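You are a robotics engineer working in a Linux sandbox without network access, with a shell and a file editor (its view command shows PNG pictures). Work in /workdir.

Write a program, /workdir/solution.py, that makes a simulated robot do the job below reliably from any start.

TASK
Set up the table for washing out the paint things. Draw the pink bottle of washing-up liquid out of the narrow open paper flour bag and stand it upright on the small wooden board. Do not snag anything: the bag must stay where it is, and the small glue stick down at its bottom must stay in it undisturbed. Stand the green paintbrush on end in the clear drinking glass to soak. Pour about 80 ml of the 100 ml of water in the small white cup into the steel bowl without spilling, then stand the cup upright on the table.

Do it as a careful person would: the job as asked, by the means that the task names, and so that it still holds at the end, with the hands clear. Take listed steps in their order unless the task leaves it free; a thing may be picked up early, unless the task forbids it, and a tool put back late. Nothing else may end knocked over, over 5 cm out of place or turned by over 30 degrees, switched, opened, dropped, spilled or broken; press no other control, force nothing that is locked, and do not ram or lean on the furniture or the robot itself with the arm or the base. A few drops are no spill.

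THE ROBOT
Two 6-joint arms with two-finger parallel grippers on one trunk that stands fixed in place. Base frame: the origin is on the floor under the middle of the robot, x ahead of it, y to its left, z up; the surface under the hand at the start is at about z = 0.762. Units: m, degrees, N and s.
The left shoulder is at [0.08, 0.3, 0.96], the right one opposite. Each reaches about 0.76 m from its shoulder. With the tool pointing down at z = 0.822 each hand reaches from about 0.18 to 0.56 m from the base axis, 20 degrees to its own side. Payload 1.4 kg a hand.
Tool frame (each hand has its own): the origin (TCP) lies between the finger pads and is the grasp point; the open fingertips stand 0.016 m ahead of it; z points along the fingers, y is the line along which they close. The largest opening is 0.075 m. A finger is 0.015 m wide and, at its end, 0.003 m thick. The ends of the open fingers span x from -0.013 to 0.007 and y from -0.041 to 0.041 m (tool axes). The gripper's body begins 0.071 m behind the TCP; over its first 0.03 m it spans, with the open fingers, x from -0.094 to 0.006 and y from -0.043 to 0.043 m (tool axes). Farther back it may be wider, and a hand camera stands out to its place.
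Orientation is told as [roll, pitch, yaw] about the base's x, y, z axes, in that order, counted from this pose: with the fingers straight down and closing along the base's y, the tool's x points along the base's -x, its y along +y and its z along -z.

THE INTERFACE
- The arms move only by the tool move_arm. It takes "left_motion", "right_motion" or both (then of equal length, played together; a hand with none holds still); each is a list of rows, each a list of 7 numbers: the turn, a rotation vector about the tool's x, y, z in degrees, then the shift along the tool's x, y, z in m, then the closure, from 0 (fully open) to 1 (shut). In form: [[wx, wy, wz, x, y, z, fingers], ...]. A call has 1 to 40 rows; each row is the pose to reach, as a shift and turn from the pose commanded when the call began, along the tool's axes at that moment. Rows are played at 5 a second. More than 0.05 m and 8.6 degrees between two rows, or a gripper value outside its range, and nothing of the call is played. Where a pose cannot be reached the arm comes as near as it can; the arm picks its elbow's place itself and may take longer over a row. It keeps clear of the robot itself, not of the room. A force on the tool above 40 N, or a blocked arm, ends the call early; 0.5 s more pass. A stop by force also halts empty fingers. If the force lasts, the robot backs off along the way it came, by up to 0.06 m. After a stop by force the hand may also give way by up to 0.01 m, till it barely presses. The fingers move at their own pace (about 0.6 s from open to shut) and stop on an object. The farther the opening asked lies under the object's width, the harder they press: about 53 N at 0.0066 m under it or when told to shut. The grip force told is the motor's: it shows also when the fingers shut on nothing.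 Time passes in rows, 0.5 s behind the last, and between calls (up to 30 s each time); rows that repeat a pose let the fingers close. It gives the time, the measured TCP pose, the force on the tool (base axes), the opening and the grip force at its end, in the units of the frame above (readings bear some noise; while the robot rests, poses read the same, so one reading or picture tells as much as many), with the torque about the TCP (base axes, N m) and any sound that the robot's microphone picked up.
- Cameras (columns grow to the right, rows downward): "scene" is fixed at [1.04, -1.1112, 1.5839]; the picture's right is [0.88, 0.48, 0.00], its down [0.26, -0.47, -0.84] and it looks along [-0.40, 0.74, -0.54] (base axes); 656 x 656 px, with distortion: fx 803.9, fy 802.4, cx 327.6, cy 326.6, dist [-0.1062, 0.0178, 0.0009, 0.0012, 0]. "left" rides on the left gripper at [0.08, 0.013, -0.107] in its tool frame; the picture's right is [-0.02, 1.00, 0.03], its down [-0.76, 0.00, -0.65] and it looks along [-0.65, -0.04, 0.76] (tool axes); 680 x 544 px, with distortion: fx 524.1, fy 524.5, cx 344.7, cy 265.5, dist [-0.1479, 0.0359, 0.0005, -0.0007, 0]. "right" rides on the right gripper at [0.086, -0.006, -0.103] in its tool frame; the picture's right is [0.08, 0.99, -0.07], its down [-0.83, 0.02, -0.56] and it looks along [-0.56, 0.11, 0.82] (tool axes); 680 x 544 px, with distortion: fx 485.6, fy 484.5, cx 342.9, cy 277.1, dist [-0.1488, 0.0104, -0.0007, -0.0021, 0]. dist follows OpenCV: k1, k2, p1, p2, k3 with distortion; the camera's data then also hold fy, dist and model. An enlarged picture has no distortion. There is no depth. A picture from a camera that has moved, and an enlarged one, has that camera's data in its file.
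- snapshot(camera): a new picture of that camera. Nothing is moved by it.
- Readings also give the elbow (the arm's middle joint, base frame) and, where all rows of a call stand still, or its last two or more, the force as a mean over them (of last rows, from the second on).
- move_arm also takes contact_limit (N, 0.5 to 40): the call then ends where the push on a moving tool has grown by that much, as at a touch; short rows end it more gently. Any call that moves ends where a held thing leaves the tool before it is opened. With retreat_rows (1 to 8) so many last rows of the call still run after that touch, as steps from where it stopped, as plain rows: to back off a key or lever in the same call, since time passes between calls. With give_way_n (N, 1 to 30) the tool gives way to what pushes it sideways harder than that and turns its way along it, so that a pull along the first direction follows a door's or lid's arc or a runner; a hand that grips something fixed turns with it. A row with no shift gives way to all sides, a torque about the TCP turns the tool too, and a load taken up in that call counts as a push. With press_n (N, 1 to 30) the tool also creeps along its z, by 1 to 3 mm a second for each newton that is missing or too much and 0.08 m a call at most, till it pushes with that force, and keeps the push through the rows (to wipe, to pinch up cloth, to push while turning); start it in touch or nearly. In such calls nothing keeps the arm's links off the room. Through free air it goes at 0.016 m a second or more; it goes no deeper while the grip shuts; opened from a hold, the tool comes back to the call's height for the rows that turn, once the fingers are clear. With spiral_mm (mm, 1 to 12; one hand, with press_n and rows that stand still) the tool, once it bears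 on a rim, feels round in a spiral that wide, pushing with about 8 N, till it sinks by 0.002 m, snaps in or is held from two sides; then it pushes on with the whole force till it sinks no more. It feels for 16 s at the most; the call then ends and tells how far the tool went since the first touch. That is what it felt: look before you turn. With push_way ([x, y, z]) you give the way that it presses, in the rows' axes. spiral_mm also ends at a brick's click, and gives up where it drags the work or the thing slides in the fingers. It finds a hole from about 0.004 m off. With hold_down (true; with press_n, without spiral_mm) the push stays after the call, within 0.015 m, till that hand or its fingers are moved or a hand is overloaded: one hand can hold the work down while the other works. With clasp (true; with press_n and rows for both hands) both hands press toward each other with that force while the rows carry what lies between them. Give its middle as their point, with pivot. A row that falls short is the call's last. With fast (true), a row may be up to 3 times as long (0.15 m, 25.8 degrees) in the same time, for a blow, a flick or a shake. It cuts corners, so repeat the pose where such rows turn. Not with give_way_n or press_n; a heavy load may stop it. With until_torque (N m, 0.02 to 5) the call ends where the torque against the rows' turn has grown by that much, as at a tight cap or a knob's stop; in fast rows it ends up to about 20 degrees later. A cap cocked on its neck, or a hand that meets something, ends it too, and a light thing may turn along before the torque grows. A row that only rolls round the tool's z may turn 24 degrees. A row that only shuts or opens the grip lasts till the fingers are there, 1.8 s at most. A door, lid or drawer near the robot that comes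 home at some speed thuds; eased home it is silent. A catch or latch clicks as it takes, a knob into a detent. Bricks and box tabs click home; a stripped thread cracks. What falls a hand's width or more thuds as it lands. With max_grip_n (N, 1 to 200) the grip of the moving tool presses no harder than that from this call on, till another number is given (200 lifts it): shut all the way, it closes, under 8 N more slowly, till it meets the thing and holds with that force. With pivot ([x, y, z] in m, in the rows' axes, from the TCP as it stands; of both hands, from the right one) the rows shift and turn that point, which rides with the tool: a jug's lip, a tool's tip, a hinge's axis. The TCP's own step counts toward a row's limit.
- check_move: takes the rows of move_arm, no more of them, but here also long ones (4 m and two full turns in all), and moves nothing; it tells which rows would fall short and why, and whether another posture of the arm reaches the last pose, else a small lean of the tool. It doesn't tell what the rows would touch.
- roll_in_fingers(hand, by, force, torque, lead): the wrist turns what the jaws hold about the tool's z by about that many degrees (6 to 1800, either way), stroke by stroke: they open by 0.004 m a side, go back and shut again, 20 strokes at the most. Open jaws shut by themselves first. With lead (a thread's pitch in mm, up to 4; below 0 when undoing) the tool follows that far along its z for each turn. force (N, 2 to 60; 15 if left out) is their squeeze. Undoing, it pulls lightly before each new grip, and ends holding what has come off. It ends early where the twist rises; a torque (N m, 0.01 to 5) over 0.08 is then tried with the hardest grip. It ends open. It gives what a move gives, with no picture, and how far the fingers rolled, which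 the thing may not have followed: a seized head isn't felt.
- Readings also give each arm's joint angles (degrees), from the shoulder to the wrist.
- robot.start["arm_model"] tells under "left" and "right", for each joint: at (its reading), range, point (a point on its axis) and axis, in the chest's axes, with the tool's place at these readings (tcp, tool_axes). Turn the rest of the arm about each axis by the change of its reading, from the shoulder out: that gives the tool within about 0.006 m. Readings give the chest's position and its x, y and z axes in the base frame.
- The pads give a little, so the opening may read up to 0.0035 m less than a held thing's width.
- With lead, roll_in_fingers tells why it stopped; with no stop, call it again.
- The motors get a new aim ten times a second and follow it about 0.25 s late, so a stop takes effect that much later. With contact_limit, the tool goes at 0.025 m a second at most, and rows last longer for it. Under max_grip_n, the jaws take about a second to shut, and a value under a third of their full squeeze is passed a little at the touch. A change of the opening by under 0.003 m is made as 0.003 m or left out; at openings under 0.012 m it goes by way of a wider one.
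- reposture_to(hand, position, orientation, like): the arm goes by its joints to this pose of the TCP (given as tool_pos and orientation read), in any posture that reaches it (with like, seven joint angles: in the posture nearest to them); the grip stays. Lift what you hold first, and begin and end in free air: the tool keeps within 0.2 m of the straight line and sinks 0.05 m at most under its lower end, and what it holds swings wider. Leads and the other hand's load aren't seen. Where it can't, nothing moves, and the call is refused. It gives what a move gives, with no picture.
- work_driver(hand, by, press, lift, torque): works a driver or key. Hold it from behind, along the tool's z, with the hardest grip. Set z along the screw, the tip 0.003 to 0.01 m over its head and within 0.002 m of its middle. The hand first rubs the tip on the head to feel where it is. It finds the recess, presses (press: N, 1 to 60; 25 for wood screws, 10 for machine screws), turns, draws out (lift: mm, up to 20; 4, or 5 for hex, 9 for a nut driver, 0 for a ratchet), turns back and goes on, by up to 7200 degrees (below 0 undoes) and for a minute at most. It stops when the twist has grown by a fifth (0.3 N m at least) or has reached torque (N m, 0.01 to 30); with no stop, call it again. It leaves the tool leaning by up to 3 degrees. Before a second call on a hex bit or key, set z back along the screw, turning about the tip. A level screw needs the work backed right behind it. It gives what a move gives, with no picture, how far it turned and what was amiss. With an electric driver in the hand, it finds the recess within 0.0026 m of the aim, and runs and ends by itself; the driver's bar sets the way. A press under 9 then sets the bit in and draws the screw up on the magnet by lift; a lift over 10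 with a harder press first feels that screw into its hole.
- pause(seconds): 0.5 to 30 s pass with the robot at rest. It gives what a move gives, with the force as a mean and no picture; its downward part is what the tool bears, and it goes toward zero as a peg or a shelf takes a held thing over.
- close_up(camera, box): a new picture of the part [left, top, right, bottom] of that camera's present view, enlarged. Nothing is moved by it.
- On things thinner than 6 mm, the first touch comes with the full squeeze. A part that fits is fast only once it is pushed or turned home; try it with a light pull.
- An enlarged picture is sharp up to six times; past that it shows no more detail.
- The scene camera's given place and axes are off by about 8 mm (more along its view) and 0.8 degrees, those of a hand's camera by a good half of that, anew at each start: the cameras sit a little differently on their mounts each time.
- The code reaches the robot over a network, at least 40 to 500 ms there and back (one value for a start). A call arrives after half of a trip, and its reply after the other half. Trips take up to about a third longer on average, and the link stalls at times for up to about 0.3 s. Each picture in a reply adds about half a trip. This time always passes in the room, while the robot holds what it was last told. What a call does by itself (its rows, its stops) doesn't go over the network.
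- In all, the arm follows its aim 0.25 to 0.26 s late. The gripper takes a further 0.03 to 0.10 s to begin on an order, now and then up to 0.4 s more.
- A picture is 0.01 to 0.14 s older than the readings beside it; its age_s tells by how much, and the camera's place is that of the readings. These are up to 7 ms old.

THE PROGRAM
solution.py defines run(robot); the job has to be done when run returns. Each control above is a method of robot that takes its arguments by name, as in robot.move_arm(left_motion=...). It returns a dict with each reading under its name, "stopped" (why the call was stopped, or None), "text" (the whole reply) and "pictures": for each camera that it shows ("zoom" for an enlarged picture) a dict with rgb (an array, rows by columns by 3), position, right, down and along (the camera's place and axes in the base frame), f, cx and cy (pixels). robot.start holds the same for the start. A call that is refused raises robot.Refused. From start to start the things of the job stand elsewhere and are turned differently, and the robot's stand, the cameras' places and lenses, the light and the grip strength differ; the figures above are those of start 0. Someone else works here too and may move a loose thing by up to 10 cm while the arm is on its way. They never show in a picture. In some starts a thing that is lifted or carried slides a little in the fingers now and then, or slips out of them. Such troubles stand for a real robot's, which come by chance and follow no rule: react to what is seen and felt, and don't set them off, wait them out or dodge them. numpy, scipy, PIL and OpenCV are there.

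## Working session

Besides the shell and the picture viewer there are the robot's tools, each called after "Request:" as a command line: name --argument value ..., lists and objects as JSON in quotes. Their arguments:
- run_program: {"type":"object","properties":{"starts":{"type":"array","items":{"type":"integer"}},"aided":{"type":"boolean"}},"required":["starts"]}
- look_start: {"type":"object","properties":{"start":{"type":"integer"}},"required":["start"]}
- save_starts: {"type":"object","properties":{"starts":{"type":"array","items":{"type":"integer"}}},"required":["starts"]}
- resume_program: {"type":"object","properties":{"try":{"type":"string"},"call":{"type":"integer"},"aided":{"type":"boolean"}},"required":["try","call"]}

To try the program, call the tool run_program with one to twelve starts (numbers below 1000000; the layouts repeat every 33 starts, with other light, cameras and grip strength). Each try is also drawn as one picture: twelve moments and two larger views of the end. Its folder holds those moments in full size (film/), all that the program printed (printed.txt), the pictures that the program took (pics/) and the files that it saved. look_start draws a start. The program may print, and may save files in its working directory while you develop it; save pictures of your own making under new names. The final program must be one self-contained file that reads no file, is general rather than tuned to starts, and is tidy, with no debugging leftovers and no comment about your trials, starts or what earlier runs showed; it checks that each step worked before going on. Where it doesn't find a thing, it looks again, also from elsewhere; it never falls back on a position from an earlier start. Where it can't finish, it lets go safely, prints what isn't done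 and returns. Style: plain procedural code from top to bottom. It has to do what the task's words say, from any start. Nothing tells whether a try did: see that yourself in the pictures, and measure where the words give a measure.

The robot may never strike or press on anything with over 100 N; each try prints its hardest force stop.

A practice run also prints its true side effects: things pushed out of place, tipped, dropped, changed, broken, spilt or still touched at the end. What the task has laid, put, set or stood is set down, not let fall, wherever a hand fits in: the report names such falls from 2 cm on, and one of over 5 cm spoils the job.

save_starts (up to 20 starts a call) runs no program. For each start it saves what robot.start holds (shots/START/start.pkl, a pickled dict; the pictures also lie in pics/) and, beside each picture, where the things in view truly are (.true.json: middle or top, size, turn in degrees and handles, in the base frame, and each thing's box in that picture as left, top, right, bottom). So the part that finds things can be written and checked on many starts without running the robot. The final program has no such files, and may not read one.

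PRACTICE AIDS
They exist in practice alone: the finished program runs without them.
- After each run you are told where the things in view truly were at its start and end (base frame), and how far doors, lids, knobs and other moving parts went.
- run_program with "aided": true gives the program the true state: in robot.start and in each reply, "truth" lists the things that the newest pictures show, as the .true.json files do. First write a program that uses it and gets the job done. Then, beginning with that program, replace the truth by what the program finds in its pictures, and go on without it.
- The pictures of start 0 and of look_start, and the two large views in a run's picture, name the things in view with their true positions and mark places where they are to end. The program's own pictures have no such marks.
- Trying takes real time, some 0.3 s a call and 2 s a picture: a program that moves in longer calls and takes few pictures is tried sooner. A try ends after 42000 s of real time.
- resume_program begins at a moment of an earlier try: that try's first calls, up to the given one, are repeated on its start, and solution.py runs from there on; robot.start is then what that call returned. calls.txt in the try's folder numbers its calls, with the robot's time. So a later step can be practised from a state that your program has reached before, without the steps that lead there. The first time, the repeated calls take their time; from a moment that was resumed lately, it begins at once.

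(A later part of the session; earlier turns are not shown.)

```bash
cd /workdir && cat src/g_find.py src/h_plan.py
```

```text
# ---------------------------------------------------------------- finding the things

def aim_camera(w, arm, name, point, like=PARKED, distance=None, steep=False):
    """Bring a hand's camera to a free view of a point, in a posture near the one given. False if there is none."""
    q = like + w["dice"].normal(size=(30000, 6)) * [40, 20, 25, 35, 25, 15] * DEG
    q = q[joint_room(arm, q) > 3 * DEG]
    eyes = tool_at(arm, q) @ camera_seat(w, arm)
    seen = carried(inverse(eyes), [point])[:, 0]
    aside = length(unit(seen) - unit(np.array([0, -0.22, 1.0])))
    cost = length((q - like) * [0.5, 1.5, 1, 0.5, 0.5, 0.5]) + 2 * aside
    rise = unit(eyes[:, :3, 3] - point)[:, 2]
    cost += 12 * abs(rise - 0.85) if steep else 4 * np.maximum(0.5 - rise, 0)
    cost += 5 * abs(length(seen) - distance) if distance else 0
    best = np.argsort(np.where(aside < 0.2, cost, np.inf))[:min((aside < 0.2).sum(), 150)]
    if len(best) == 0:
        return False
    around = point + 0.6 * SHAPES[name][2] * arc(1.0, 0)[:-1:8]
    hidden = np.array([1 - in_the_open(w, arm["name"], eye, around, name).mean() for eye in eyes[best, :3, 3]])
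    usable = (hidden < 0.4) & (clearance(w, arm, q[best], load=load_of(w, arm)) > 0.04)
    if usable.any():
        travel(w, arm, q[best[np.where(usable, cost[best] + 3 * hidden, np.inf).argmin()]])
    return usable.any()


def free_arms(w, point):
    """The arms that hold nothing, the one nearest to a point first."""
    return sorted((arm for arm in w["arms"].values() if not load_of(w, arm)), key=lambda arm: length(point - arm["shoulder"]))


def middle_of(w, name):
    return carried(thing_pose(w, name), [SHAPES[name][1]])[0]


def search_missing(w, camera):
    picture = take_picture(w, camera)
    for name in THINGS:
        if name not in w["things"]:
            in_bag = name == "bottle" and "bag" in w["things"] and search(w, picture, name, middle_of(w, "bag"))
            if not in_bag:
                search(w, picture, name)


def cross_check(w, name):
    """Look from another side at what only the scene camera has shown, and search on if it proves to be something else."""
    for _ in range(3):
        if name not in w["things"] or any(seen["camera"] != "scene" for seen in sightings_of(w, name)):
            return
        arm = free_arms(w, middle_of(w, name))[0]
        if share_in_sight(w, arm["name"], name) < 0.8:
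            if not aim_camera(w, arm, name, middle_of(w, name), distance=0.45) or name in sight_all(w, arm["name"]):
                return
        if look_at(w, arm["name"], name) != "gone":
            return
        log("  MISTAKEN", name, 1000 * thing_pose(w, name)[:3, 3])  #DBG
        w["mistaken"].append((name, thing_pose(w, name)[:3, 3]))
        for seen in sightings_of(w, name):
            seen["rows"], seen["values"] = 0 * seen["rows"], 0 * seen["values"]
        del w["things"][name]
        search(w, take_picture(w, "scene"), name)


def search_from_above(w):
    """Look with the hands' cameras for what is still missing, first where the scene camera can't see."""
    x, y = np.meshgrid(np.arange(0.1, 0.9, 0.05), np.arange(-0.9, 0.9, 0.05))
    spots = xyz(x.ravel(), y.ravel(), table_height(w) + 0.03)
    room = elbow_room(w, spots, None)
    chance = (room > 0.03) * np.where(visible(w, "scene", spots, None), 1.0, 5.0)
    if w["things"]:
        chance *= np.exp(-(length(spots - np.mean([middle_of(w, name) for name in w["things"]], 0)) / 0.35) ** 2)
    for _ in range(12):
        missing = [name for name in THINGS if name not in w["things"]]
        if not missing:
            break
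        spot = spots[(np.exp(-(length(spots - spots[:, None]) / 0.1) ** 2) @ chance * (room > 0.03)).argmax()]
        arm = free_arms(w, spot)[0]
        chance[length(spots - spot) < 0.1] *= 0.3
        if aim_camera(w, arm, missing[0], spot, distance=0.5):
            sight_all(w, arm["name"])
            search_missing(w, arm["name"])
            shown = in_picture(w["lenses"][arm["name"]], carried(inverse(camera_now(w, arm["name"])), spots), 60)
            chance[shown & visible(w, arm["name"], spots, None)] *= 0.2


def survey(w):
    """Find the things that aren't known. Till then the arms keep high above the table."""
    w["headroom"], w["mistaken"] = 0.2, []
    try:
        search_missing(w, "scene")
        for arm in w["arms"].values():
            marks = [name for name in ("bowl", "board", "cup", "bottle") if name in w["things"]]
            for name in sorted(marks, key=lambda name: length(middle_of(w, name) - arm["shoulder"]))[:2]:
                if not load_of(w, arm) and aim_camera(w, arm, name, middle_of(w, name), distance=0.5):
                    sight_all(w, arm["name"])
        for name in THINGS:
            cross_check(w, name)
        search_from_above(w)
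    finally:
        w["headroom"] = 0.0


def look_at(w, camera, name):
    """What a camera, where it now is, shows of a thing's place: "there", "gone", "unclear" or "hidden"."""
    if share_in_sight(w, camera, name) < 0.5:
        return "hidden"
    return sight(w, picture_of(w, camera, name, thing_pose(w, name), 0.035), name)


def search_nearby(w, camera, name):
    middle = middle_of(w, name)
    return search(w, take_picture(w, camera, middle, 0.14 + SHAPES[name][2]), name, middle)


def review(w):
    """Look over the table for things that someone has moved."""
    there = sight_all(w, "scene") + w["finished"]
    for name in [name for name, thing in w["things"].items() if name not in there and not thing["holder"]]:
        if share_in_sight(w, "scene", name) > 0.75 and look_at(w, "scene", name) != "there":
            search_nearby(w, "scene", name)


def locate(w, name, busy=None):
    """Make sure where a resting thing now is, with whichever camera can see it; the busy arm stays as it is."""
    if name not in w["things"]:
        raise RuntimeError(f"the {name} was not found")
    idle = [arm["name"] for arm in free_arms(w, middle_of(w, name)) if arm is not busy]
    verdicts = {}
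    for camera in ([busy["name"]] if busy else []) + ["scene"] + idle:
        if camera in idle and share_in_sight(w, camera, name) < 0.8:
            aim_camera(w, w["arms"][camera], name, middle_of(w, name))
        verdicts[camera] = look_at(w, camera, name)
        if verdicts[camera] == "there":
            return
    log("  not confirmed:", name, verdicts)  #DBG
    cameras = [camera for camera in verdicts if share_in_sight(w, camera, name) > 0.75 or "gone" in verdicts.values()]
    if not any(search_nearby(w, camera, name) for camera in cameras) and "gone" in verdicts.values():
        del w["things"][name]
        raise RuntimeError(f"the {name} is no longer where it was")


# ---------------------------------------------------------------- choosing how to do things

# A way to do something follows from a row of numbers between 0 and 1, its knobs; the best row is bred from random ones.
# A way is made of legs: the tool poses that an arm passes, what it carries there and what it is meant to come close to.
GRIP_WIDTH = {"bottle": 2 * COLLAR_RADIUS, "brush": 2 * BRUSH_RADIUS, "cup": 0.065}
OPENING = {"bottle": WIDEST_GAP, "brush": 0.04, "cup": WIDEST_GAP}
FULL_TILT = 69 * DEG
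UNFIT = 50.0

# Points that the water may pass, in the axes of the cup's lip, for several tilts and speeds.
STREAM = np.array([xyz(speed * np.sqrt(fall / 4.9), 0, -fall) @ turn(1, tilt * DEG) for tilt in (28, 45, 70)
                   for speed in (0.0, 0.25) for fall in (0.005, 0.015, 0.03, 0.05, 0.08, 0.11)])


def between(knobs, low, high):
    return low + (high - low) * next(knobs)


def lack(have, enough, least):
    """The cost of having less room than is enough; over UNFIT for less than the least."""
    share = np.maximum(enough - have, 0) / (enough - least)
    return 1.5 * share + (share > 1) * (UNFIT + 10 * share)


def leg(arm, tools, near=(), load=None, gap=WIDEST_GAP):
    return {"arm": arm, "tools": np.stack(tools, 1), "near": near, "load": load, "gap": GRIP_WIDTH[load[0]] if load else gap}


def backed_off(tools, by):
    return shifted(tools, -by * tools[..., :3, 2] + 0.2 * by * UP)


def facing(arm, knobs, frames, held):
    """The poses of a held thing, turned about the vertical so that the hand points more or less away from its shoulder."""
    wanted = heading(frames[..., :3, 3] - arm["shoulder"]) + between(knobs, -130, 130) * DEG
    return pose(turn(2, wanted - heading((frames @ inverse(held))[..., :3, 2])) @ frames[..., :3, :3], frames[..., :3, 3])


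def in_bag(w):
    """Whether the bottle stands in the bag."""
    return "bag" in w["things"] and length((thing_pose(w, "bag") - thing_pose(w, "bottle"))[:2, 3]) < 0.045


def swivelled(held, angle):
    """A bottle's pose in the tool after the hand has pitched up: past what the pads' friction bears, it swings down."""
    return pose(turn(1, np.maximum(angle - 7.5 * DEG, 0))) @ held


def taking_legs(w, arm, knobs, name, frames):
    """Ways to take a resting thing: their legs, their costs, and the thing's poses in the tool."""
    at = frames[..., :3, 3]
    aside = between(knobs, -100, 100) * DEG
    azimuth = heading(at - arm["shoulder"]) + aside
    rise, swivel = 0.04 * UP, 0.0
    if name == "bottle":
        pitch = between(knobs, -3, 40) * DEG
        grip = pose(pointing(azimuth, pitch), at + COLLAR_HEIGHT * UP)
        cost = 2 * abs(aside) + abs(pitch - 15 * DEG)
        if in_bag(w):
            swivel, strain = np.maximum(between(knobs, -15, 30), 0) * DEG, np.maximum(between(knobs, -0.5, 1), 0)[:, None]
            inward = unit((thing_pose(w, "bag")[:3, 3] - at) * [1, 1, 0])
            rise = (2 * BAG_HALF[2] + 0.02 - 0.014 * strain) * UP + (0.006 + 0.014 * strain) * inward
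            rise += 0.004 * strain * unit(arm["shoulder"] - at)
            cost += 6 * swivel + strain[:, 0]
    elif name == "cup":
        pitch, height = between(knobs, 22, 70) * DEG, between(knobs, 0.027, 0.056)
        short = np.maximum(between(knobs, -0.006, 0.011), 0)
        grip = pose(turn(2, azimuth), at) @ pose(pointing(0, pitch), xyz(-short, 0, height))
        cost = 0.3 * abs(aside) + abs(pitch - 35 * DEG) + 30 * abs(height - 0.038) + (short / 0.007) ** 2
    else:
        tilt, roll, along = between(knobs, -35, 35) * DEG, between(knobs, -25, 25) * DEG, between(knobs, -0.075, -0.03)
        axes = turn(0, roll) @ turn(2, np.pi * (aside > 0)) @ turn(1, tilt) @ turn(0, np.pi)
        tips = carried(pose(axes), [[x, y, 0.016] for x in (0.006, -0.01) for y in (-0.008, 0.008)])[..., 2].min(1)
        grip = frames @ pose(axes, xyz(along, 0, -BRUSH_RADIUS - tips))
        cost = abs(tilt) + 4 * abs(roll) + 15 * abs(along + 0.045)
    lifted = shifted(grip, rise) @ pose(turn(1, -swivel))
    held = swivelled(inverse(grip) @ frames, swivel)
    gap = 0.016 if name == "brush" else WIDEST_GAP
    return [leg(arm, [backed_off(grip, 0.075), grip], [name], gap=gap), leg(arm, [lifted], [name], (name, held))], cost, held


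def sliding_legs(w, arm, knobs):
    """Ways to pinch the side wall of a cup that is all but out of reach, above the water, and slide the cup nearer."""
    frame = thing_pose(w, "cup")
    away = turn(2, heading(frame[:3, 3] - arm["shoulder"]))
    short, dip, pitch = between(knobs, 0.004, 0.032), between(knobs, 0.006, 0.011), between(knobs, 15, 45) * DEG
    at = xyz(-short, np.sign(between(knobs, -1, 1)) * (0.0325 - 0.2 * short), CUP_HEIGHT + 0.005 + 0.016 * np.sin(pitch) - dip)
    grip = pose(away @ turn(2, between(knobs, -30, 30) * DEG), frame[:3, 3]) @ pose(pointing(0, pitch), at)
    pull = xyz(between(knobs, -0.1, -0.02), between(knobs, -0.06, 0.06), 0)
    there, held = shifted(grip, pull @ away.T), inverse(grip) @ frame
    legs = [leg(arm, [backed_off(grip, 0.075), grip], ["cup"]), leg(arm, [(grip + there) / 2, there], ["cup"], ("cup", held)),
            leg(arm, [there, backed_off(shifted(there, 0.02 * UP), 0.05)], ["cup"])]
    cramped = np.maximum(0.065 - elbow_room(w, (there @ held)[:, :3, 3], "cup"), 0)
    return legs, 400 * (short - dip) + 30 * (pull[:, 0] + cramped) + 10 * abs(pull[:, 1]) + 7


def setting_legs(arm, name, held, frames, near=()):
    """The legs to set a held thing down at these poses."""
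    down = frames @ inverse(held)
    return [leg(arm, [shifted(down, 0.04 * UP), down], [name, *near], (name, held)),
            leg(arm, [down, backed_off(down, 0.07)], [name], gap=OPENING[name])]


def board_legs(w, arm, knobs, held):
    off = xyz(between(knobs, -0.01, 0.01), between(knobs, -0.035, 0.035), 2 * BOARD_HALF[2])
    frames = facing(arm, knobs, thing_pose(w, "board") @ pose(at=off), held)
    return setting_legs(arm, "bottle", held, frames, ["board"]), 20 * length(off[:, :2] * [2, 1])


def glass_legs(w, arm, knobs, held):
    """The brush goes straight down into the glass, bristles first, and is then leaned toward the rim, away from the hand."""
    tip = thing_pose(w, "glass")[:3, 3] + GLASS_FLOOR * UP
    upright = facing(arm, knobs, pose(turn(1, np.pi / 2), tip), held)[:, :3, :3]
    from_tip = pose(at=[-BRUSH_HALF, 0, 0]) @ inverse(held)
    down = pose(upright, tip + 0.004 * UP) @ from_tip
    lean, aside = between(knobs, 3, 14) * DEG, between(knobs, -np.pi, np.pi)
    toward = heading(down[:, :3, 2]) + aside
    leaning = pose(turn(2, toward) @ turn(1, lean) @ turn(2, -toward) @ upright, tip) @ from_tip
    legs = [leg(arm, [shifted(down, 0.11 * UP)], ["brush"], ("brush", held)),
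            leg(arm, [down, leaning], ["brush"], gap=GRIP_WIDTH["brush"]),
            leg(arm, [leaning, backed_off(leaning, 0.09)], ["brush"])]
    return legs, 4 * (14 * DEG - lean) + 0.2 * abs(aside)


def pouring_legs(w, arm, knobs, held):
    """The cup comes in where the hand's camera sees it over the bowl's rim. It turns about a lip from which no water runs over the hand."""
    bowl = thing_pose(w, "bowl")[:3, 3]
    away = turn(2, heading(bowl - arm["shoulder"]))
    aside = between(knobs, -85, 85) * DEG
    off = xyz(between(knobs, -0.075, 0.05), between(knobs, -0.05, 0.05), between(knobs, 0.06, 0.17))
    drop, back = between(knobs, -0.04, 0.08), np.maximum(between(knobs, -0.05, 0.1), 0)
    lip = held @ pose(turn(2, heading(inverse(held)[..., :3, 2]) + aside)) @ pose(at=[CUP_TOP, 0, CUP_HEIGHT])
    level = facing(arm, knobs, pose(at=bowl + off @ away.T), lip)
    tools = [shifted(level, xyz(-back * (share == 0), 0, (1 - share) * drop) @ away.T)
             @ pose(turn(1, share * FULL_TILT)) @ inverse(lip) for share in np.linspace(0, 1, 5)]
    rise = np.maximum(bowl[2] + BOWL_HEIGHT + 0.02 - (tools[0] @ arm["seat"])[:, 2, 3], 0.01)
    dry = gripper_distance(carried(lip, STREAM), GRIP_WIDTH["cup"]).min(-1)
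    cost = (length(off[:, :2]) / 0.04) ** 2 + 16 * off[:, 2] + 8 * abs(drop) + 5 * back
    legs = [leg(arm, part, ["cup"], ("cup", held)) for part in ([shifted(tools[0], xyz(0, 0, rise))], tools)]
    return legs, cost + lack(dry - 0.02 * abs(aside) * (dry < 0.005), 0.014, 0.005)


def using_legs(w, arm, knobs, name, held):
    return {"bottle": board_legs, "brush": glass_legs, "cup": pouring_legs}[name](w, arm, knobs, held)


def free_places(w, knobs, name, near):
    """Resting poses between a point and the other things, where there is sure to be table, and what each costs."""
    corners = np.array([thing_pose(w, other)[:3, 3] for other in w["things"] if other != name])
    shares = np.stack([next(knobs) ** 6 + 1e-9 for _ in corners], 1)
    places = near + next(knobs)[:, None] * (shares @ corners / shares.sum(1, keepdims=True) - near)
    places[:, 2] = table_height(w) + resting_height(w, name, places)
    cost = 3 * length((places - near)[:, :2]) + 30 * np.maximum(0.065 - elbow_room(w, places, name), 0)
    return pose(turn(2, between(knobs, -np.pi, np.pi)), places), cost


def rated(w, legs, cost):
    """Add to each way's cost for cramped postures, long moves and little room. It is over UNFIT where a way won't do."""
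    postures = [joints_for(part["arm"], part["tools"]) for part in legs]
    whole = np.concatenate(postures, 1)
    moves = abs(np.diff(whole, axis=1)).max(2).sum(1) + abs(whole[:, 0] - legs[0]["arm"]["goal"]).max(1)
    rooms = np.concatenate([room_at(part["arm"], part["tools"]) for part in legs], 1)
    cost = cost + 0.2 * moves + 0.3 * abs(whole[..., 4] - np.pi / 2).max(1) ** 2
    cost += 3 * np.maximum(12 * DEG - rooms, 0).sum(1) + lack(rooms.min(1), 12 * DEG, 3 * DEG)
    some = np.argsort(cost)[:len(cost) // 8]
    total = np.full(len(cost), np.inf)
    total[some] = cost[some]
    for part, q in zip(legs, postures):
        load = part["load"] and (part["load"][0], np.broadcast_to(part["load"][1], (len(q), 4, 4))[some, None])
        total[some] += lack(clearance(w, part["arm"], q[some], part["near"], load, part["gap"]).min(1), 0.02, 0.005)
    return total


def breed(w, make):
    """Breed a cheap way. make(knobs) gives the legs and costs of as many ways as there are rows of knobs."""
    dice, size = w["dice"], (600, 32)
    rows, parents, costs = dice.random((5000, 32)), np.zeros((0, 32)), np.zeros(0)
    for generation in range(40):
        parents, costs = np.vstack([parents, rows]), np.r_[costs, rated(w, *make(iter(rows.T)))]
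        best = np.argsort(costs)[:max(200 // (generation + 1), 25)]
        parents, costs = parents[best], costs[best]
        if costs[-1] < 1.03 * costs[0]:
            break
        mother, father, stranger = dice.choice(parents, (3, size[0]))
        changes = dice.normal(size=size) * (dice.random(size) < 0.25) * 0.3 * 0.02 ** dice.random((size[0], 1))
        rows = np.clip(mother + changes + dice.random((size[0], 1)) ** 2 * (father - stranger), 0, 1)
    legs = make(iter(parents[:1].T))[0]
    w["legs"] = [dict(part, arm=part["arm"]["name"]) for part in legs]  #DBG
    return {"arm": legs[0]["arm"], "cost": costs[0], "tools": [part["tools"][0] for part in legs]}


def best_way(w, make):
    """The best of several breeds, where the first only just does or fails."""
    ways = [breed(w, make)]
    while len(ways) < 4 and 6 < min(way["cost"] for way in ways) < 2.5 * UNFIT:
        ways.append(breed(w, make))
    return min(ways, key=lambda way: way["cost"])


def plan_taking(w, name):
    """The best way to take a thing and use it; or, where there is none, to move it first to where there is one."""
    def direct(arm, knobs, frames):
        legs, cost, held = taking_legs(w, arm, knobs, name, frames)
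        more, more_cost = using_legs(w, arm, knobs, name, held)
        return legs + more, cost + more_cost

    def relayed(first, second, knobs):
        legs, cost, held = taking_legs(w, first, knobs, name, here)
        there, place_cost = free_places(w, knobs, name, here[:3, 3])
        more, more_cost = direct(second, knobs, there)
        there = there if name == "brush" else facing(first, knobs, there, held)
        return legs + setting_legs(first, name, held, there) + more, cost + place_cost + 2 * more_cost

    here = thing_pose(w, name)
    arms = [arm for arm in free_arms(w, here[:3, 3]) if length((here[:3, 3] - arm["shoulder"])[:2]) < 0.8]
    plans = [dict(best_way(w, lambda knobs: direct(arm, knobs, here)), kind="direct") for arm in arms]
    if all(plan["cost"] > UNFIT for plan in plans):
        plans = [dict(best_way(w, lambda knobs: relayed(first, second, knobs)), kind="relay")
                 for first in arms for second in w["arms"].values()]
    if all(plan["cost"] > UNFIT for plan in plans) and name == "cup":
        plans = [dict(best_way(w, lambda knobs: sliding_legs(w, arm, knobs)), kind="slide") for arm in arms]
    if all(plan["cost"] > UNFIT for plan in plans):
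        raise RuntimeError(f"no way was found to take and use the {name}")
    return min(plans, key=lambda plan: plan["cost"])


def plan_using(w, arm):
    """The best way to use what a hand holds, as it now sits in the fingers."""
    plan = best_way(w, lambda knobs: using_legs(w, arm, knobs, *load_of(w, arm)))
    if plan["cost"] > UNFIT:
        raise RuntimeError(f"the {load_of(w, arm)[0]} can't be brought to its place in this grip")
    return plan["tools"]


def plan_setting(w, arm, near):
    """The best way to set what a hand holds on the table near a point."""
    def make(knobs):
        frames, cost = free_places(w, knobs, name, near)
        return setting_legs(arm, name, held, frames if name == "brush" else facing(arm, knobs, frames, held)), 5 * cost

    name, held = load_of(w, arm)
    plan = best_way(w, make)
    if plan["cost"] > UNFIT:
        raise RuntimeError(f"there is no place to set the {name} down")
    return plan["tools"]
```

```bash
cd /workdir && cat src/i_steps.py src/j_job.py dev/dbg.py; cat build.sh lg; cat dev/ed.py
```

```text
# ---------------------------------------------------------------- taking and setting down

GOES_TO = {"bottle": "board", "brush": "glass", "cup": "bowl"}
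WEIGHT = {"bottle": 4.6, "brush": 0.15, "cup": 1.95}
BALANCE_HEIGHT = {"bottle": 0.09, "brush": 0.0, "cup": 0.027}
GRIP_FORCE = {"bottle": 50, "brush": 30, "cup": 25}


def moved_with(w, tools, name, before):
    """Tool poses that were planned for a thing at an earlier pose, made to fit its present one."""
    now = thing_pose(w, name)
    return now @ inverse(before) @ tools if name == "brush" else shifted(tools, (now - before)[:3, 3])


def has_moved(w, name, before):
    change = difference(before, thing_pose(w, name))
    return length(change[:3]) > 0.015 or (name in ("brush", "board") and abs(change[5]) > 8 * DEG)


def look_closely(w, arm, name, like):
    if aim_camera(w, arm, name, middle_of(w, name), like, 0.22 + SHAPES[name][2]) and name in sight_all(w, arm["name"]):
        return
    locate(w, name, arm)


def reach_for(w, name):
    """Bring an open hand around a thing, looking again at each stage. Gives the plan for it."""
    for _ in range(5):
        review(w)
        for needed in [GOES_TO[name]] + ["bag"] * (name == "bottle") + [name]:
            locate(w, needed)
        for arm in w["arms"].values():
            park(w, arm)
        plan, before = plan_taking(w, name), thing_pose(w, name)
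        arm, (ready, grip) = plan["arm"], plan["tools"][0]
        log("plan", name, arm["name"], plan["cost"], plan["kind"], joints_for(arm, grip) / DEG)  #DBG
        for seen in [GOES_TO[name]] * (plan["kind"] == "direct") + [name]:
            look_closely(w, arm, seen, (PARKED + joints_for(arm, ready)) / 2)
        if has_moved(w, name, before):
            log("  MOVED", name, 1000 * difference(before, thing_pose(w, name))[:3])  #DBG
            continue
        travel(w, arm, joints_for(arm, moved_with(w, ready, name, before)))
        for short in (0.035, 0.0, None):
            locate(w, name, arm)
            if has_moved(w, name, before):
                log("  MOVED", name, short, 1000 * difference(before, thing_pose(w, name))[:3])  #DBG
                go_straight(w, arm, ready, 0.4)
                set_fingers(w, arm, WIDEST_GAP)
                break
            if short is None:
                return dict(plan, tools=[moved_with(w, tools, name, before) for tools in plan["tools"]])
            if short == 0 and name == "brush":
                set_fingers(w, arm, OPENING[name])
            go_straight(w, arm, backed_off(moved_with(w, grip, name, before), short + 0.012 * (name == "brush")), 0.4)
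            settle(w, arm, 0.001)
    raise RuntimeError(f"the {name} doesn't stay in its place")


def between_the_pads(name, held):
    """A thing's pose in the tool after the pads have centred it and lined it up."""
    axis = held[:3, 0 if name == "brush" else 2]
    held = pose(from_vector(np.cross(axis, unit(axis * [1, 0, 1])))) @ held
    return shifted(held, [0, -held[1, 3], 0])


def close_on(w, arm, name, grip):
    """Shut the fingers on a thing and take up its weight."""
    go_straight(w, arm, shifted(grip, -0.003 * (name == "brush") * UP), 0.2)
    log_state(w, arm, name, "at grip")  #DBG
    set_fingers(w, arm, 0.0, GRIP_FORCE[name])
    if abs(arm["gap"] - GRIP_WIDTH[name]) > 0.007:
        raise RuntimeError(f"the fingers missed the {name}")
    held = between_the_pads(name, inverse(tool_of(arm)) @ thing_pose(w, name))
    note_held(w, arm, name, held, [0.003, 0.0007, 0.003, DEG, 3 * DEG, DEG])
    arm["hook"] = carried(held, [BALANCE_HEIGHT[name] * UP])[0]
    go_straight(w, arm, shifted(grip, 0.003 * UP), weight=WEIGHT[name])


def bear_load(w, arm):
    """Judge the load's weight by how far the arm hangs under its goal, and make up for it."""
    blur = friction(arm, arm["q"], arm["weight"])
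    yields = levers(arm, arm["q"], arm["hook"]) / STIFFNESS / blur
    extra = yields @ ((arm["q"] - arm["goal"]) / blur) / (yields @ yields + 1)
    log("  extra weight", extra)  #DBG
    follow(w, arm, arm["goal"], weight=arm["weight"] + np.clip(extra, -1, 1))
    settle(w, arm, 0.002)


def draw_out(w, arm, grip, lifted):
    """Draw the bottle up in short stages, easing toward the bag's middle once it is past the glue stick."""
    held, change = load_of(w, arm)[1], difference(grip, lifted)
    for share in np.linspace(0.2, 1, 5):
        late = max(share - 0.4, 0) / 0.6
        hanging = swivelled(held, late * length(change[3:]))
        arm["hook"] = carried(hanging, [BALANCE_HEIGHT["bottle"] * UP])[0]
        go_straight(w, arm, nudged(grip, change * [late, late, share, late, late, late]), 0.25)
        log_state(w, arm, "bottle", "draw")  #DBG
        settle(w, arm, 0.003, 1)
    note_held(w, arm, "bottle", hanging, [0.003, 0.0007, 0.003, DEG, DEG, DEG])


def lift(w, arm, name, grip, lifted):
    go_straight(w, arm, shifted(grip, 0.015 * UP), 0.2)
    if name != "brush":
        bear_load(w, arm)
    if name == "bottle":
        draw_out(w, arm, grip, lifted)
    else:
        go_straight(w, arm, lifted, 0.3)
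        log_state(w, arm, name, "lifted")  #DBG


def is_holding(arm, name):
    return arm["closure"] == 1 and arm["gap"] > 0.5 * GRIP_WIDTH[name]


def check_grip(w, arm):
    """Measure anew how the thing sits in the fingers, for it may have slid."""
    name, held = load_of(w, arm)
    if not is_holding(arm, name):
        raise RuntimeError(f"the {name} has slipped out of the fingers")
    note_held(w, arm, name, held, [0.006, 0.0007, 0.006, 0.5 * DEG, (1 if name == "bottle" else 8) * DEG, 0.5 * DEG])
    for camera in (arm["name"], "scene", other_arm(w, arm)["name"]):
        look_at(w, camera, name)
    arm["hook"] = carried(load_of(w, arm)[1], [BALANCE_HEIGHT[name] * UP])[0]
    log_state(w, arm, name, "grip change %s" % (w["x"][w["things"][name]["slot"]] / np.repeat([1e-3, DEG], 3))[[0, 2, 4]])  #DBG


def put(w, arm, down, away):
    """Hand the load's weight over to what is just under it, open the fingers and draw the hand back."""
    name = load_of(w, arm)[0]
    go_straight(w, arm, shifted(down, -0.002 * UP), 0.1)
    follow(w, arm, arm["goal"], weight=0.0)
    log_state(w, arm, name, "down")  #DBG
    note_standing(w, name, thing_pose(w, name), STANDING * [0.15, 0.15, 1, 1, 1, 0.3])
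    set_fingers(w, arm, OPENING[name])
    settle(w, arm, 0.003, 1)
    go_straight(w, arm, away, 0.4)
    if OPENING[name] < WIDEST_GAP:
        set_fingers(w, arm, WIDEST_GAP)


def set_down(w, arm, tools):
    (above, down), (_, away) = tools
    travel(w, arm, joints_for(arm, above), 0.5)
    go_straight(w, arm, shifted(down, 0.012 * UP), 0.3)
    settle(w, arm, 0.002)
    put(w, arm, down, away)


def slide_cup(w, arm, grip, there, away):
    """Close gently on the cup's wall, draw the cup over the table and let it go."""
    for lower in (0.0, 0.003, 0.006):
        if lower:
            set_fingers(w, arm, 0.06)
            go_straight(w, arm, shifted(grip, -lower * UP), 0.2)
            settle(w, arm)
        held = inverse(tool_of(arm)) @ thing_pose(w, "cup")
        log_state(w, arm, "cup", "at wall")  #DBG
        for gap in (0.024, 0.018, 0.012, 0.0):
            set_fingers(w, arm, gap, 15)
        if arm["gap"] > 0.001:
            break
    else:
        raise RuntimeError("the fingers missed the cup's wall")
    go_straight(w, arm, shifted(there, -lower * UP), 0.12)
    note_standing(w, "cup", tool_of(arm) @ held, STANDING * [0.25, 0.25, 1, 1, 1, 1])
    log_state(w, arm, "cup", "slid")  #DBG
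    set_fingers(w, arm, 0.05)
    go_straight(w, arm, away, 0.3)
    set_fingers(w, arm, WIDEST_GAP)


def take(w, name):
    """Get a thing into a hand that can use it, by way of another place on the table if need be."""
    for _ in range(4):
        plan = reach_for(w, name)
        arm, (_, grip), lifted, *further = plan["arm"], *plan["tools"]
        if plan["kind"] == "slide":
            slide_cup(w, arm, grip, *further[0])
            continue
        close_on(w, arm, name, grip)
        lift(w, arm, name, grip, lifted[0])
        check_grip(w, arm)
        if plan["kind"] == "direct":
            return arm
        set_down(w, arm, further[:2])
    raise RuntimeError(f"the {name} could not be taken in a grip that will do")


def bring(w, name):
    """Take a thing and carry it over its goal, making sure of both there. Gives the arm and the tool poses that follow."""
    arm, goal = take(w, name), GOES_TO[name]
    for _ in range(4):
        park(w, other_arm(w, arm))
        review(w)
        tools, before, held = plan_using(w, arm), thing_pose(w, goal), load_of(w, arm)[1]
        travel(w, arm, joints_for(arm, tools[0][0]), 0.8 if name == "brush" else 0.5)
        settle(w, arm, 0.003)
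        locate(w, goal, arm)
        check_grip(w, arm)
        slide = held @ inverse(load_of(w, arm)[1])
        tools = [moved_with(w, part, goal, before) @ slide for part in tools]
        slid = length(difference(np.eye(4), slide) * [1, 1, 1, 0.1, 0.1, 0.1]) > 0.008
        if room_at(arm, np.concatenate(tools)).min() > 0 and not slid and not has_moved(w, goal, before):
            return arm, tools
        log("  AGAIN", slid, goal, 1000 * difference(before, thing_pose(w, goal))[:3])  #DBG
    raise RuntimeError(f"the {name} could not be brought over the {goal}")


def recover(w, arm):
    """After trouble: back off, set down what is still held, let go and withdraw."""
    load = load_of(w, arm)
    if load and not is_holding(arm, load[0]):
        del w["things"][load[0]]
        load, arm["came_from"] = None, None
        follow(w, arm, arm["goal"], weight=0.0)
    if arm["came_from"] is not None:
        behind = arm["came_from"][:length(arm["came_from"] - arm["q"]).argmin() + 1][::-1]
        follow(w, arm, behind[length((tool_at(arm, behind) - tool_of(arm))[:, :3, 3]) < 0.06], 0.4)
    if load:
        check_grip(w, arm)
        set_down(w, arm, plan_setting(w, arm, thing_pose(w, load[0])[:3, 3]))
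    elif arm["closure"] > 0 or clearance(w, arm, arm["q"]) < 0.015:
        set_fingers(w, arm, arm["gap"] + 0.015)
        go_straight(w, arm, backed_off(tool_of(arm), 0.07), 0.4)
        set_fingers(w, arm, WIDEST_GAP)
    park(w, arm)
    if arm.pop("was_stopped", False):
        arm["order"], arm["goal"] = orders_for(arm, arm["q"], arm["way"], 0.0), arm["q"]


# ---------------------------------------------------------------- the bottle and the brush

def bottle_onto_board(w):
    def on_board():
        locate(w, "board")
        locate(w, "bottle")
        return (abs(inverse(thing_pose(w, "board")) @ thing_pose(w, "bottle"))[:2, 3] < BOARD_HALF[:2] - 0.025).all()

    if not on_board():
        arm, tools = bring(w, "bottle")
        set_down(w, arm, tools)
        park(w, arm)
        if not on_board():
            raise RuntimeError("the bottle isn't standing well on the board")


def brush_in_glass(w):
    """Whether the brush is seen standing in the glass, with its bristles on the floor and its handle against the rim."""
    locate(w, "glass")
    dice, foot = w["dice"], thing_pose(w, "glass")[:3, 3]
    tips = foot + GLASS_FLOOR * UP + turn(2, dice.uniform(0, 2 * np.pi, 6000))[..., 0] * 0.024 * dice.random((6000, 1)) ** 0.5
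    rims = foot + GLASS_HEIGHT * UP + turn(2, dice.uniform(0, 2 * np.pi, 6000))[..., 0] * (GLASS_TOP - 0.01)
    axes = turn(2, heading(tips - rims)) @ turn(1, np.arcsin(unit(rims - tips)[:, 2]))
    frames = pose(axes, tips) @ pose(at=[-BRUSH_HALF, 0, 0])
    cameras = ["scene"] * bool(visible(w, "scene", carried(frames[:40], [[-0.06, 0, 0]])[:, 0], "brush").mean() > 0.7)
    for arm in free_arms(w, foot):
        if len(cameras) < 2 and aim_camera(w, arm, "brush", foot + 0.13 * UP, distance=0.4):
            sight_all(w, arm["name"])
            cameras.append(arm["name"])
    pictures = [take_picture(w, camera, foot + 0.12 * UP, 0.14) for camera in cameras]
    scores = np.zeros(len(frames))
    for picture in pictures:
        views = inverse(camera_pose(w, picture, w["x"])) @ frames
        blur = 0.002 * picture["f"] / length(views[0, :3, 3])
        scores += np.maximum(outline_scores(picture, "brush", views, slopes(picture["rgb"].astype(np.float32), blur)), 0)
    before = dict(w["things"])
    note_leaning(w, "brush", frames[scores.argmax()])
    if "there" in [sight(w, picture, "brush") for picture in pictures]:
        return True
    w["things"] = before
    return False


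def brush_into_glass(w):
    if "brush" not in w["things"] and brush_in_glass(w):
        return
    arm, ((above,), (down, leaning), (_, away)) = bring(w, "brush")
    go_straight(w, arm, above, 0.4)
    settle(w, arm, 0.002)
    go_straight(w, arm, shifted(down, 0.01 * UP), 0.3)
    settle(w, arm, 0.002)
    go_straight(w, arm, np.array([down, leaning]), 0.2)
    log_state(w, arm, "brush", "leaning")  #DBG
    note_leaning(w, "brush", thing_pose(w, "brush"))
    arm["weight"] = 0.0
    set_fingers(w, arm, 0.022)
    set_fingers(w, arm, WIDEST_GAP)
    go_straight(w, arm, away, 0.3)
    park(w, arm)
    if not brush_in_glass(w):
        del w["things"]["brush"]
        raise RuntimeError("the brush isn't seen standing in the glass")


# ---------------------------------------------------------------- the water

FILLED, TO_POUR = 100.0, 80.0


def inner_radius(z):
    return np.interp(z, [0, CUP_HEIGHT], [CUP_FOOT, CUP_TOP]) - CUP_WALL


def millilitres(height, tilt=0.0):
    """What the cup holds at a tilt when the water stands this high on the low side of its wall."""
    z = np.linspace(CUP_FLOOR, CUP_HEIGHT, 551)
    radius = inner_radius(z)
    dry = np.clip((inner_radius(height) - (height - z) / np.tan(tilt + 1e-6)) / radius, -1, 1)
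    return 1e6 * (CUP_HEIGHT - CUP_FLOOR) * np.mean(radius ** 2 * (np.arccos(dry) - dry * np.sqrt(1 - dry ** 2)))


def water_line(picture, frame):
    """The height under which the cup's far wall looks less red, given the cup's pose in the camera's axes; or None."""
    eye, z = inverse(frame)[:3, 3], np.arange(CUP_FLOOR, CUP_HEIGHT - 0.002, 0.00025)[:, None]
    around = heading(-eye) + np.linspace(-0.8, 0.8, 100)
    wall = xyz(inner_radius(z) * np.cos(around), inner_radius(z) * np.sin(around), z)
    at_rim = wall + (eye - wall) * ((CUP_HEIGHT - z) / (eye[2] - z))[..., None]
    shown = (length(at_rim[..., :2]) < inner_radius(CUP_HEIGHT) - 0.002)[:-6]
    redness = np.log(5 + sample(picture["rgb"].astype(np.float32), pixels(picture, carried(frame, wall)))) @ [2, -1, -1]
    steps = ((redness[6:] - redness[:-6]) * shown).sum(1) / (shown.sum(1) + 10)
    steps -= np.median(steps)
    log("  water step", float(steps.max()), float(1000 * z[steps.argmax() + 3, 0]), "ml", millilitres(z[steps.argmax() + 3, 0]))  #DBG
    return z[steps.argmax() + 3, 0] if steps.max() > 0.08 else None


def water_in_cup(w):
    """Look into the resting cup and read the water line on its far wall. Gives millilitres, or None if no line shows."""
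    locate(w, "cup")
    for arm in free_arms(w, middle_of(w, "cup")):
        if aim_camera(w, arm, "cup", middle_of(w, "cup"), distance=0.25, steep=True):
            picture = picture_of(w, arm["name"], "cup", thing_pose(w, "cup"), 0.02)
            log("  level picture", len(_LOG) - 1)  #DBG
            fit = fit_in(w, picture, "cup", thing_pose(w, "cup"), 0.02)
            if is_good(fit):
                line = water_line(picture, fit["pose"])
                return line and millilitres(line)
    return None


def tilt_cup(w, arm, cups, start, end, pace, weight=None):
    """Move the held cup from one tilt to another, along its poses at even steps from upright to the full tilt."""
    at = np.linspace(start, end, 7)[1:] / FULL_TILT * (len(cups) - 1)
    k = np.minimum(at.astype(int), len(cups) - 2)
    way = nudged(cups[k], (at - k)[:, None] * difference(cups[k], cups[k + 1]))
    go_straight(w, arm, way @ inverse(load_of(w, arm)[1]), pace, weight, strict=False)


def pour(w, arm, tools, keep):
    """Tilt the cup slowly till it can hold no more than what is to be kept, wait for the flow to end, and right it."""
    tilts = np.linspace(FULL_TILT, 40 * DEG, 33)
    last = np.interp(keep, [millilitres(CUP_HEIGHT, tilt) for tilt in tilts], tilts)
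    cups, bowl, tilt = tools @ load_of(w, arm)[1], thing_pose(w, "bowl"), 18 * DEG
    log_pour(w, arm, cups)  #DBG
    tilt_cup(w, arm, cups, 0, tilt, 0.25)
    try:
        for further in (40 * DEG, last - 7 * DEG, last):
            settle(w, arm, 0.003)
            locate(w, "bowl", arm)
            if has_moved(w, "bowl", bowl):
                raise RuntimeError("the bowl has been moved")
            check_grip(w, arm)
            tilt_cup(w, arm, cups, tilt, further, 0.13, arm["weight"] - 0.26)
            tilt = further
        settle(w, arm, 0.001)
        w["robot"].pause(seconds=3)
        log_state(w, arm, "cup", "poured %.1f" % (last / DEG))  #DBG
    finally:
        if is_holding(arm, "cup"):
            tilt_cup(w, arm, cups, tilt, 0, 0.4)


def pour_water(w):
    water = water_in_cup(w)
    keep = w.setdefault("water_to_keep", (water if water and abs(water - FILLED) < 25 else FILLED) - TO_POUR)
    if water is None or water > keep + 12:
        home = thing_pose(w, "cup")[:3, 3]
        arm, ((above,), tools) = bring(w, "cup")
        go_straight(w, arm, tools[0], 0.3)
        pour(w, arm, tools, keep)
        go_straight(w, arm, shifted(tool_at(arm, arm["goal"]), (above - tools[0])[:3, 3]), 0.4, strict=False)
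        check_grip(w, arm)
        review(w)
        set_down(w, arm, plan_setting(w, arm, home))
        water = water_in_cup(w)
        if water is not None and water > keep + 12:
            raise RuntimeError(f"{water:.0f} ml are still in the cup")


# ---------------------------------------------------------------- the job

STEPS = (("bottle", bottle_onto_board, "standing the bottle on the board"),
         ("brush", brush_into_glass, "standing the brush in the glass"),
         ("cup", pour_water, "pouring the water into the bowl"))


def attempt(w, action, *arguments):
    """Do something and say whether it went through; if not, print why."""
    try:
        action(w, *arguments)
        return True
    except (RuntimeError, w["robot"].Refused) as trouble:
        print(f"Trouble: {trouble}.")
        log("TROUBLE", action.__name__, trouble)  #DBG
        return False


def raise_hands(w):
    for arm in w["arms"].values():
        go_straight(w, arm, shifted(tool_of(arm), 0.1 * UP))
        park(w, arm)


def run(robot):
    w = new_world(robot)
    log_start(w)  #DBG
    attempt(w, raise_hands)
    for name, step, _ in STEPS:
        for _ in range(4):
            if len(w["things"]) < len(THINGS):
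                attempt(w, survey)
                log_things(w)  #DBG
            log("==", step.__name__)  #DBG
            done = attempt(w, step)
            for arm in w["arms"].values():
                if not attempt(w, recover, arm):
                    attempt(w, recover, arm)
            if done:
                w["finished"].append(name)
                break
    for name, _, words in STEPS:
        print(f"{'Done' if name in w['finished'] else 'NOT done'}: {words}.")

import pickle as _pk, time as _time
_OUT=[];_LOG=[];_MOV=[];_FIT=[];_TR={}
_NM={"washing-up liquid":'bottle',"breakfast board":'board',"paintbrush":'brush',"glass":'glass',"paint cup":'cup',"steel bowl":'bowl',"bag of flour":'bag'}
np.set_printoptions(precision=1,suppress=True,linewidth=200)
_T=[0.]
def log(*a):
    _OUT.append('%3.0f '%_T[0]+' '.join(('%.2f'%x if isinstance(x,float) else ' '.join(str(x).split()) if isinstance(x,np.ndarray) else str(x)) for x in a));open('log.txt','w').write('\n'.join(_OUT)+'\n')
def log_move(w,a,reply,n):
    _T[0]=reply['time'];hand=a['name']
    _MOV.append(dict(hand=hand,t=reply['time'],n=n,order=a['order'].copy(),read=a['read'].copy(),goal=a['goal'].copy(),q=a['q'].copy(),way=a['way'].copy(),weight=a['weight'],hook=np.array(a['hook']),gap=a['gap'],force=reply[hand+'_force'],told=a['told'],drag=a['drag'].copy()))
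    odd=[l for l in reply['text'].split('\n') if not l.startswith(('left_','right_','chest','time')) and 'joints allow' not in l]
    if odd: log('  !!',odd)
def truths(r): return {_NM.get(t['name'],t['name']):t for t in r.get('truth') or [] if 'centre' in t}
def log_start(w): _TR.update(truths(w['robot'].start))
def log_pic(w,cam,r):
    p=dict(list(r['pictures'].values())[0],camera=cam);p['rgb']=cv2.imencode('.jpg',p['rgb'][...,::-1],[cv2.IMWRITE_JPEG_QUALITY,97,cv2.IMWRITE_JPEG_SAMPLING_FACTOR,cv2.IMWRITE_JPEG_SAMPLING_FACTOR_444])[1];_TR.update(truths(r))
    _LOG.append(dict(cam=cam,pic=p,truth=truths(r),t=_T[0],w=_pk.dumps({k:v for k,v in w.items() if k not in("robot","lenses","certainty","legs")})))
def log_fit(w,p,n,f):
    if not f: log('    .',len(_LOG)-1,p['camera'],n,'none');return
    view,at,wt=f['dbg'];W=240;im=np.clip(view['rgb'],0,255).astype(np.uint8);s=W/im.shape[0];im=cv2.resize(im,(W,W),interpolation=cv2.INTER_AREA)
    for a,k in zip(at,wt): cv2.circle(im,tuple(int(v) for v in np.round(((a+.5)*s-.5)*8)),5,(0,255,255) if k>.5 else (255,0,0),-1,cv2.LINE_AA,3)
    _FIT.append(dict(i=len(_LOG)-1,n=n,cam=p['camera'],found=f['found'],im=cv2.imencode('.jpg',im)[1]))
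    if f['found']<=GOOD_FIT: log('    .',len(_LOG)-1,p['camera'],n,'poor',float(f['found']))
_add=add_sighting
def add_sighting(w,p,n,f):
    ok=_add(w,p,n,f)
    if n!='fingers': _FIT[-1].update(ok=ok,misfit=f['misfit'])
    log('    .',len(_LOG)-1,p['camera'],n,float(f['found']),'misfit %.0f'%f['misfit'],'' if ok else 'REFUSED');return ok
_MID=dict(bottle=.1125,board=.006,brush=0,glass=.048,cup=.03,bowl=.046,bag=.094)
def _err(w,n): return 1000*(carried(thing_pose(w,n),[[0,0,_MID[n]]])[0]-_TR[n]['centre']) if n in _TR else 1000*thing_pose(w,n)[:3,3]
def log_things(w): log('things',*[x for n in w['things'] for x in (n,np.round(_err(w,n)).astype(int))])
def log_state(w,a,n,tag):
    o=[]
    if _TR:
        take_picture(w,'scene',middle_of(w,n),.2)
        if n in _LOG[-1]['truth']: o=['#%d'%(len(_LOG)-1),'err',_err(w,n),'tilt',_TR[n]['tilt'],'%.0f'%(np.arccos(min(thing_pose(w,n)[2,2],1))/DEG)]+(['bag',_TR['bag']['centre'],_TR['bag']['tilt']] if n=='bottle' and 'bag' in _TR else [])
    log('  ',tag,'off',difference(tool_at(a,a['goal']),tool_of(a))/np.repeat([1e-3,DEG],3),'gap %.1f'%(1000*a['gap']),*o)
def log_save(w):
    log('end; pictures',len(_LOG),'moves',len(_MOV),'cpu',_time.process_time())
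    _pk.dump(dict(pics=_LOG,moves=_MOV,fits=_FIT,lenses=w['lenses']),open('log.pkl','wb'))
def log_pour(w,arm,c):
    d=-c[-1][2,:3]*[1,1,0];lip=carried(c,[unit(d)*CUP_TOP+UP*.06])[:,0]-thing_pose(w,'bowl')[:3,3];g=inverse(load_of(w,arm)[1])
    log('  pour psi %.0f'%(((heading(d)-heading(g[:3,2]))/DEG+180)%360-180),'lip',lip[1]*1000,lip[-1,2]*1000,'grip',g[:3,3]*1000,'pitch %.0f'%(np.arcsin(-g[2,2])/DEG))
_run=run;_W=[];_ls=log_start
def log_start(w): _W.append(w);_ls(w)
_print=print
def print(s):
    if not s.startswith('Done'): _print(s[:150])
def run(robot):
    try: _run(robot)
    except Exception:
        import traceback;log(traceback.format_exc());_print('CRASH')
    log_save(_W[0])
cd /workdir; cat src/*.py dev/dbg.py $@ > solution.py; python3 -m py_compile solution.py && wc -l solution.py
#!/bin/bash
# lg 8_18 [t0 t1] [all]
r=${1%_*};s=${1#*_};f=/workdir/runs/$(printf %03d $r)_start$s/log.txt
if [ -n "$4" ]; then cat $f; else grep -v '     \. ' $f; fi | awk -v a=${2:-0} -v b=${3:-9999} '($1+0>=a && $1+0<=b) || ($1+0==0 && a==0)' | sed 's/  */ /g' | cut -c1-190
import re,glob
def _find(t):
    r=[f for f in sorted(glob.glob('/workdir/src/*.py')) if t in open(f).read()];assert len(r)==1,(t,r);return r[0]
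def sub(a,b):
    f=_find(a);s=open(f).read();assert s.count(a)==1,(a,s.count(a));open(f,'w').write(s.replace(a,b))
def redef(name,new):
    f=_find('\ndef '+name+'(');s=open(f).read();i=s.index('\ndef '+name+'(')+1;m=re.search(r'\n\n\n(?=\S)',s[i:]);j=i+m.start() if m else len(s.rstrip('\n'))
    open(f,'w').write(s[:i]+new.strip('\n')+s[j:] if new else s[:i-3]+s[j:])
```

```bash
cd /workdir && ls runs | tail -30; sed -n 40,75p runs/011_start132/calls.txt | cut -c1-200; ./lg 11_132 0 200
```

```text
004_start33
004_start66
004_start99
005_start0
006_start0
006_start10
006_start16
006_start2
006_start5
006_start6
007_start2
007_start23
007_start4
008_start12
008_start17
008_start18
008_start23
008_start29
008_start5
009_start5
010_start17
010_start5
011_start132
011_start38
011_start40
011_start42
011_start45
011_start46
011_start51
011_start62
40 54.9 s move_arm
41 56.0 s move_arm
42 56.1 s close_up
43 58.0 s move_arm
44 59.2 s move_arm
45 60.3 s move_arm
46 60.5 s close_up
47 61.7 s move_arm
48 61.9 s close_up
49 63.5 s move_arm
50 66.4 s move_arm
51 67.9 s move_arm
52 68.4 s move_arm
53 70.6 s pause
54 71.7 s move_arm
55 73.0 s move_arm
56 75.5 s move_arm
57 77.0 s move_arm
58 80.7 s move_arm
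59 80.8 s snapshot
60 81.3 s close_up
61 84.1 s move_arm
62 84.3 s snapshot
63 87.3 s move_arm
64 87.5 s snapshot
65 90.0 s move_arm
66 90.2 s snapshot
67 93.1 s move_arm
68 93.2 s snapshot
69 93.8 s close_up
70 94.1 s close_up
71 94.5 s snapshot
72 95.2 s close_up
73 95.6 s close_up
74 95.9 s close_up
75 96.3 s close_up
 33 things bag [-10 -2 2] bowl [-6 -6 2] board [-7 -6 2] bottle [-6 -6 2] cup [-6 -6 2] brush [-5 -5 2] glass [-6 -6 2]
 33 == bottle_onto_board
 40 plan bottle left 2.01 direct [ 26.8 35.8 95.6 -29.1 90.4 0.5]
 62 at grip off [ 0.1 0.5 0.5 -0.1 0.1 0.1] gap 75.0 #27 err [-5.1 -5.2 1.8] tilt 0 0 bag [0.628, 0.01, 0.856] 0
 68 extra weight -2.63
 68 !! ['stopped in row 1 (left hand): the held thing left the tool; the commanded pose is now the measured one']
 68 TROUBLE bottle_onto_board the left arm was stopped (stopped in row 1 (left hand): the held thing left the tool; the commanded pose is now the measured one)
 93 things bag [-9 -1 2] bowl [-7 -6 2] board [-5 -6 2] cup [-6 -6 2] brush [-5 -5 1] glass [-6 -5 2] bottle [-6 -5 2]
 93 == bottle_onto_board
101 plan bottle left 2.04 direct [ 26.5 34.8 96.7 -28.5 90.1 0.4]
125 at grip off [ 0.6 0.2 -0.6 0. -0.5 -0.3] gap 74.7 #48 err [-5.8 -5.3 1.3] tilt 0 0 bag [0.628, 0.01, 0.856] 0
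131 !! ['stopped in row 4 (left hand): the held thing left the tool; the commanded pose is now the measured one']
131 TROUBLE bottle_onto_board the left arm was stopped (stopped in row 4 (left hand): the held thing left the tool; the commanded pose is now the measured one)
156 things bag [-9 -1 2] bowl [-7 -6 2] board [-5 -6 2] cup [-6 -6 2] brush [-6 -5 1] glass [-7 -5 2] bottle [-6 -6 1]
156 == bottle_onto_board
164 plan bottle left 2.00 direct [ 26.6 33.9 99.6 -31.9 89.7 0.3]
188 at grip off [-0.2 0.2 0.3 0.1 -0. -0. ] gap 74.7 #69 err [-6.1 -5.6 1.2] tilt 0 0 bag [0.628, 0.01, 0.856] 0
194 !! ['stopped in row 4 (left hand): the held thing left the tool; the commanded pose is now the measured one']
194 TROUBLE bottle_onto_board the left arm was stopped (stopped in row 4 (left hand): the held thing left the tool; the commanded pose is now the measured one)
```

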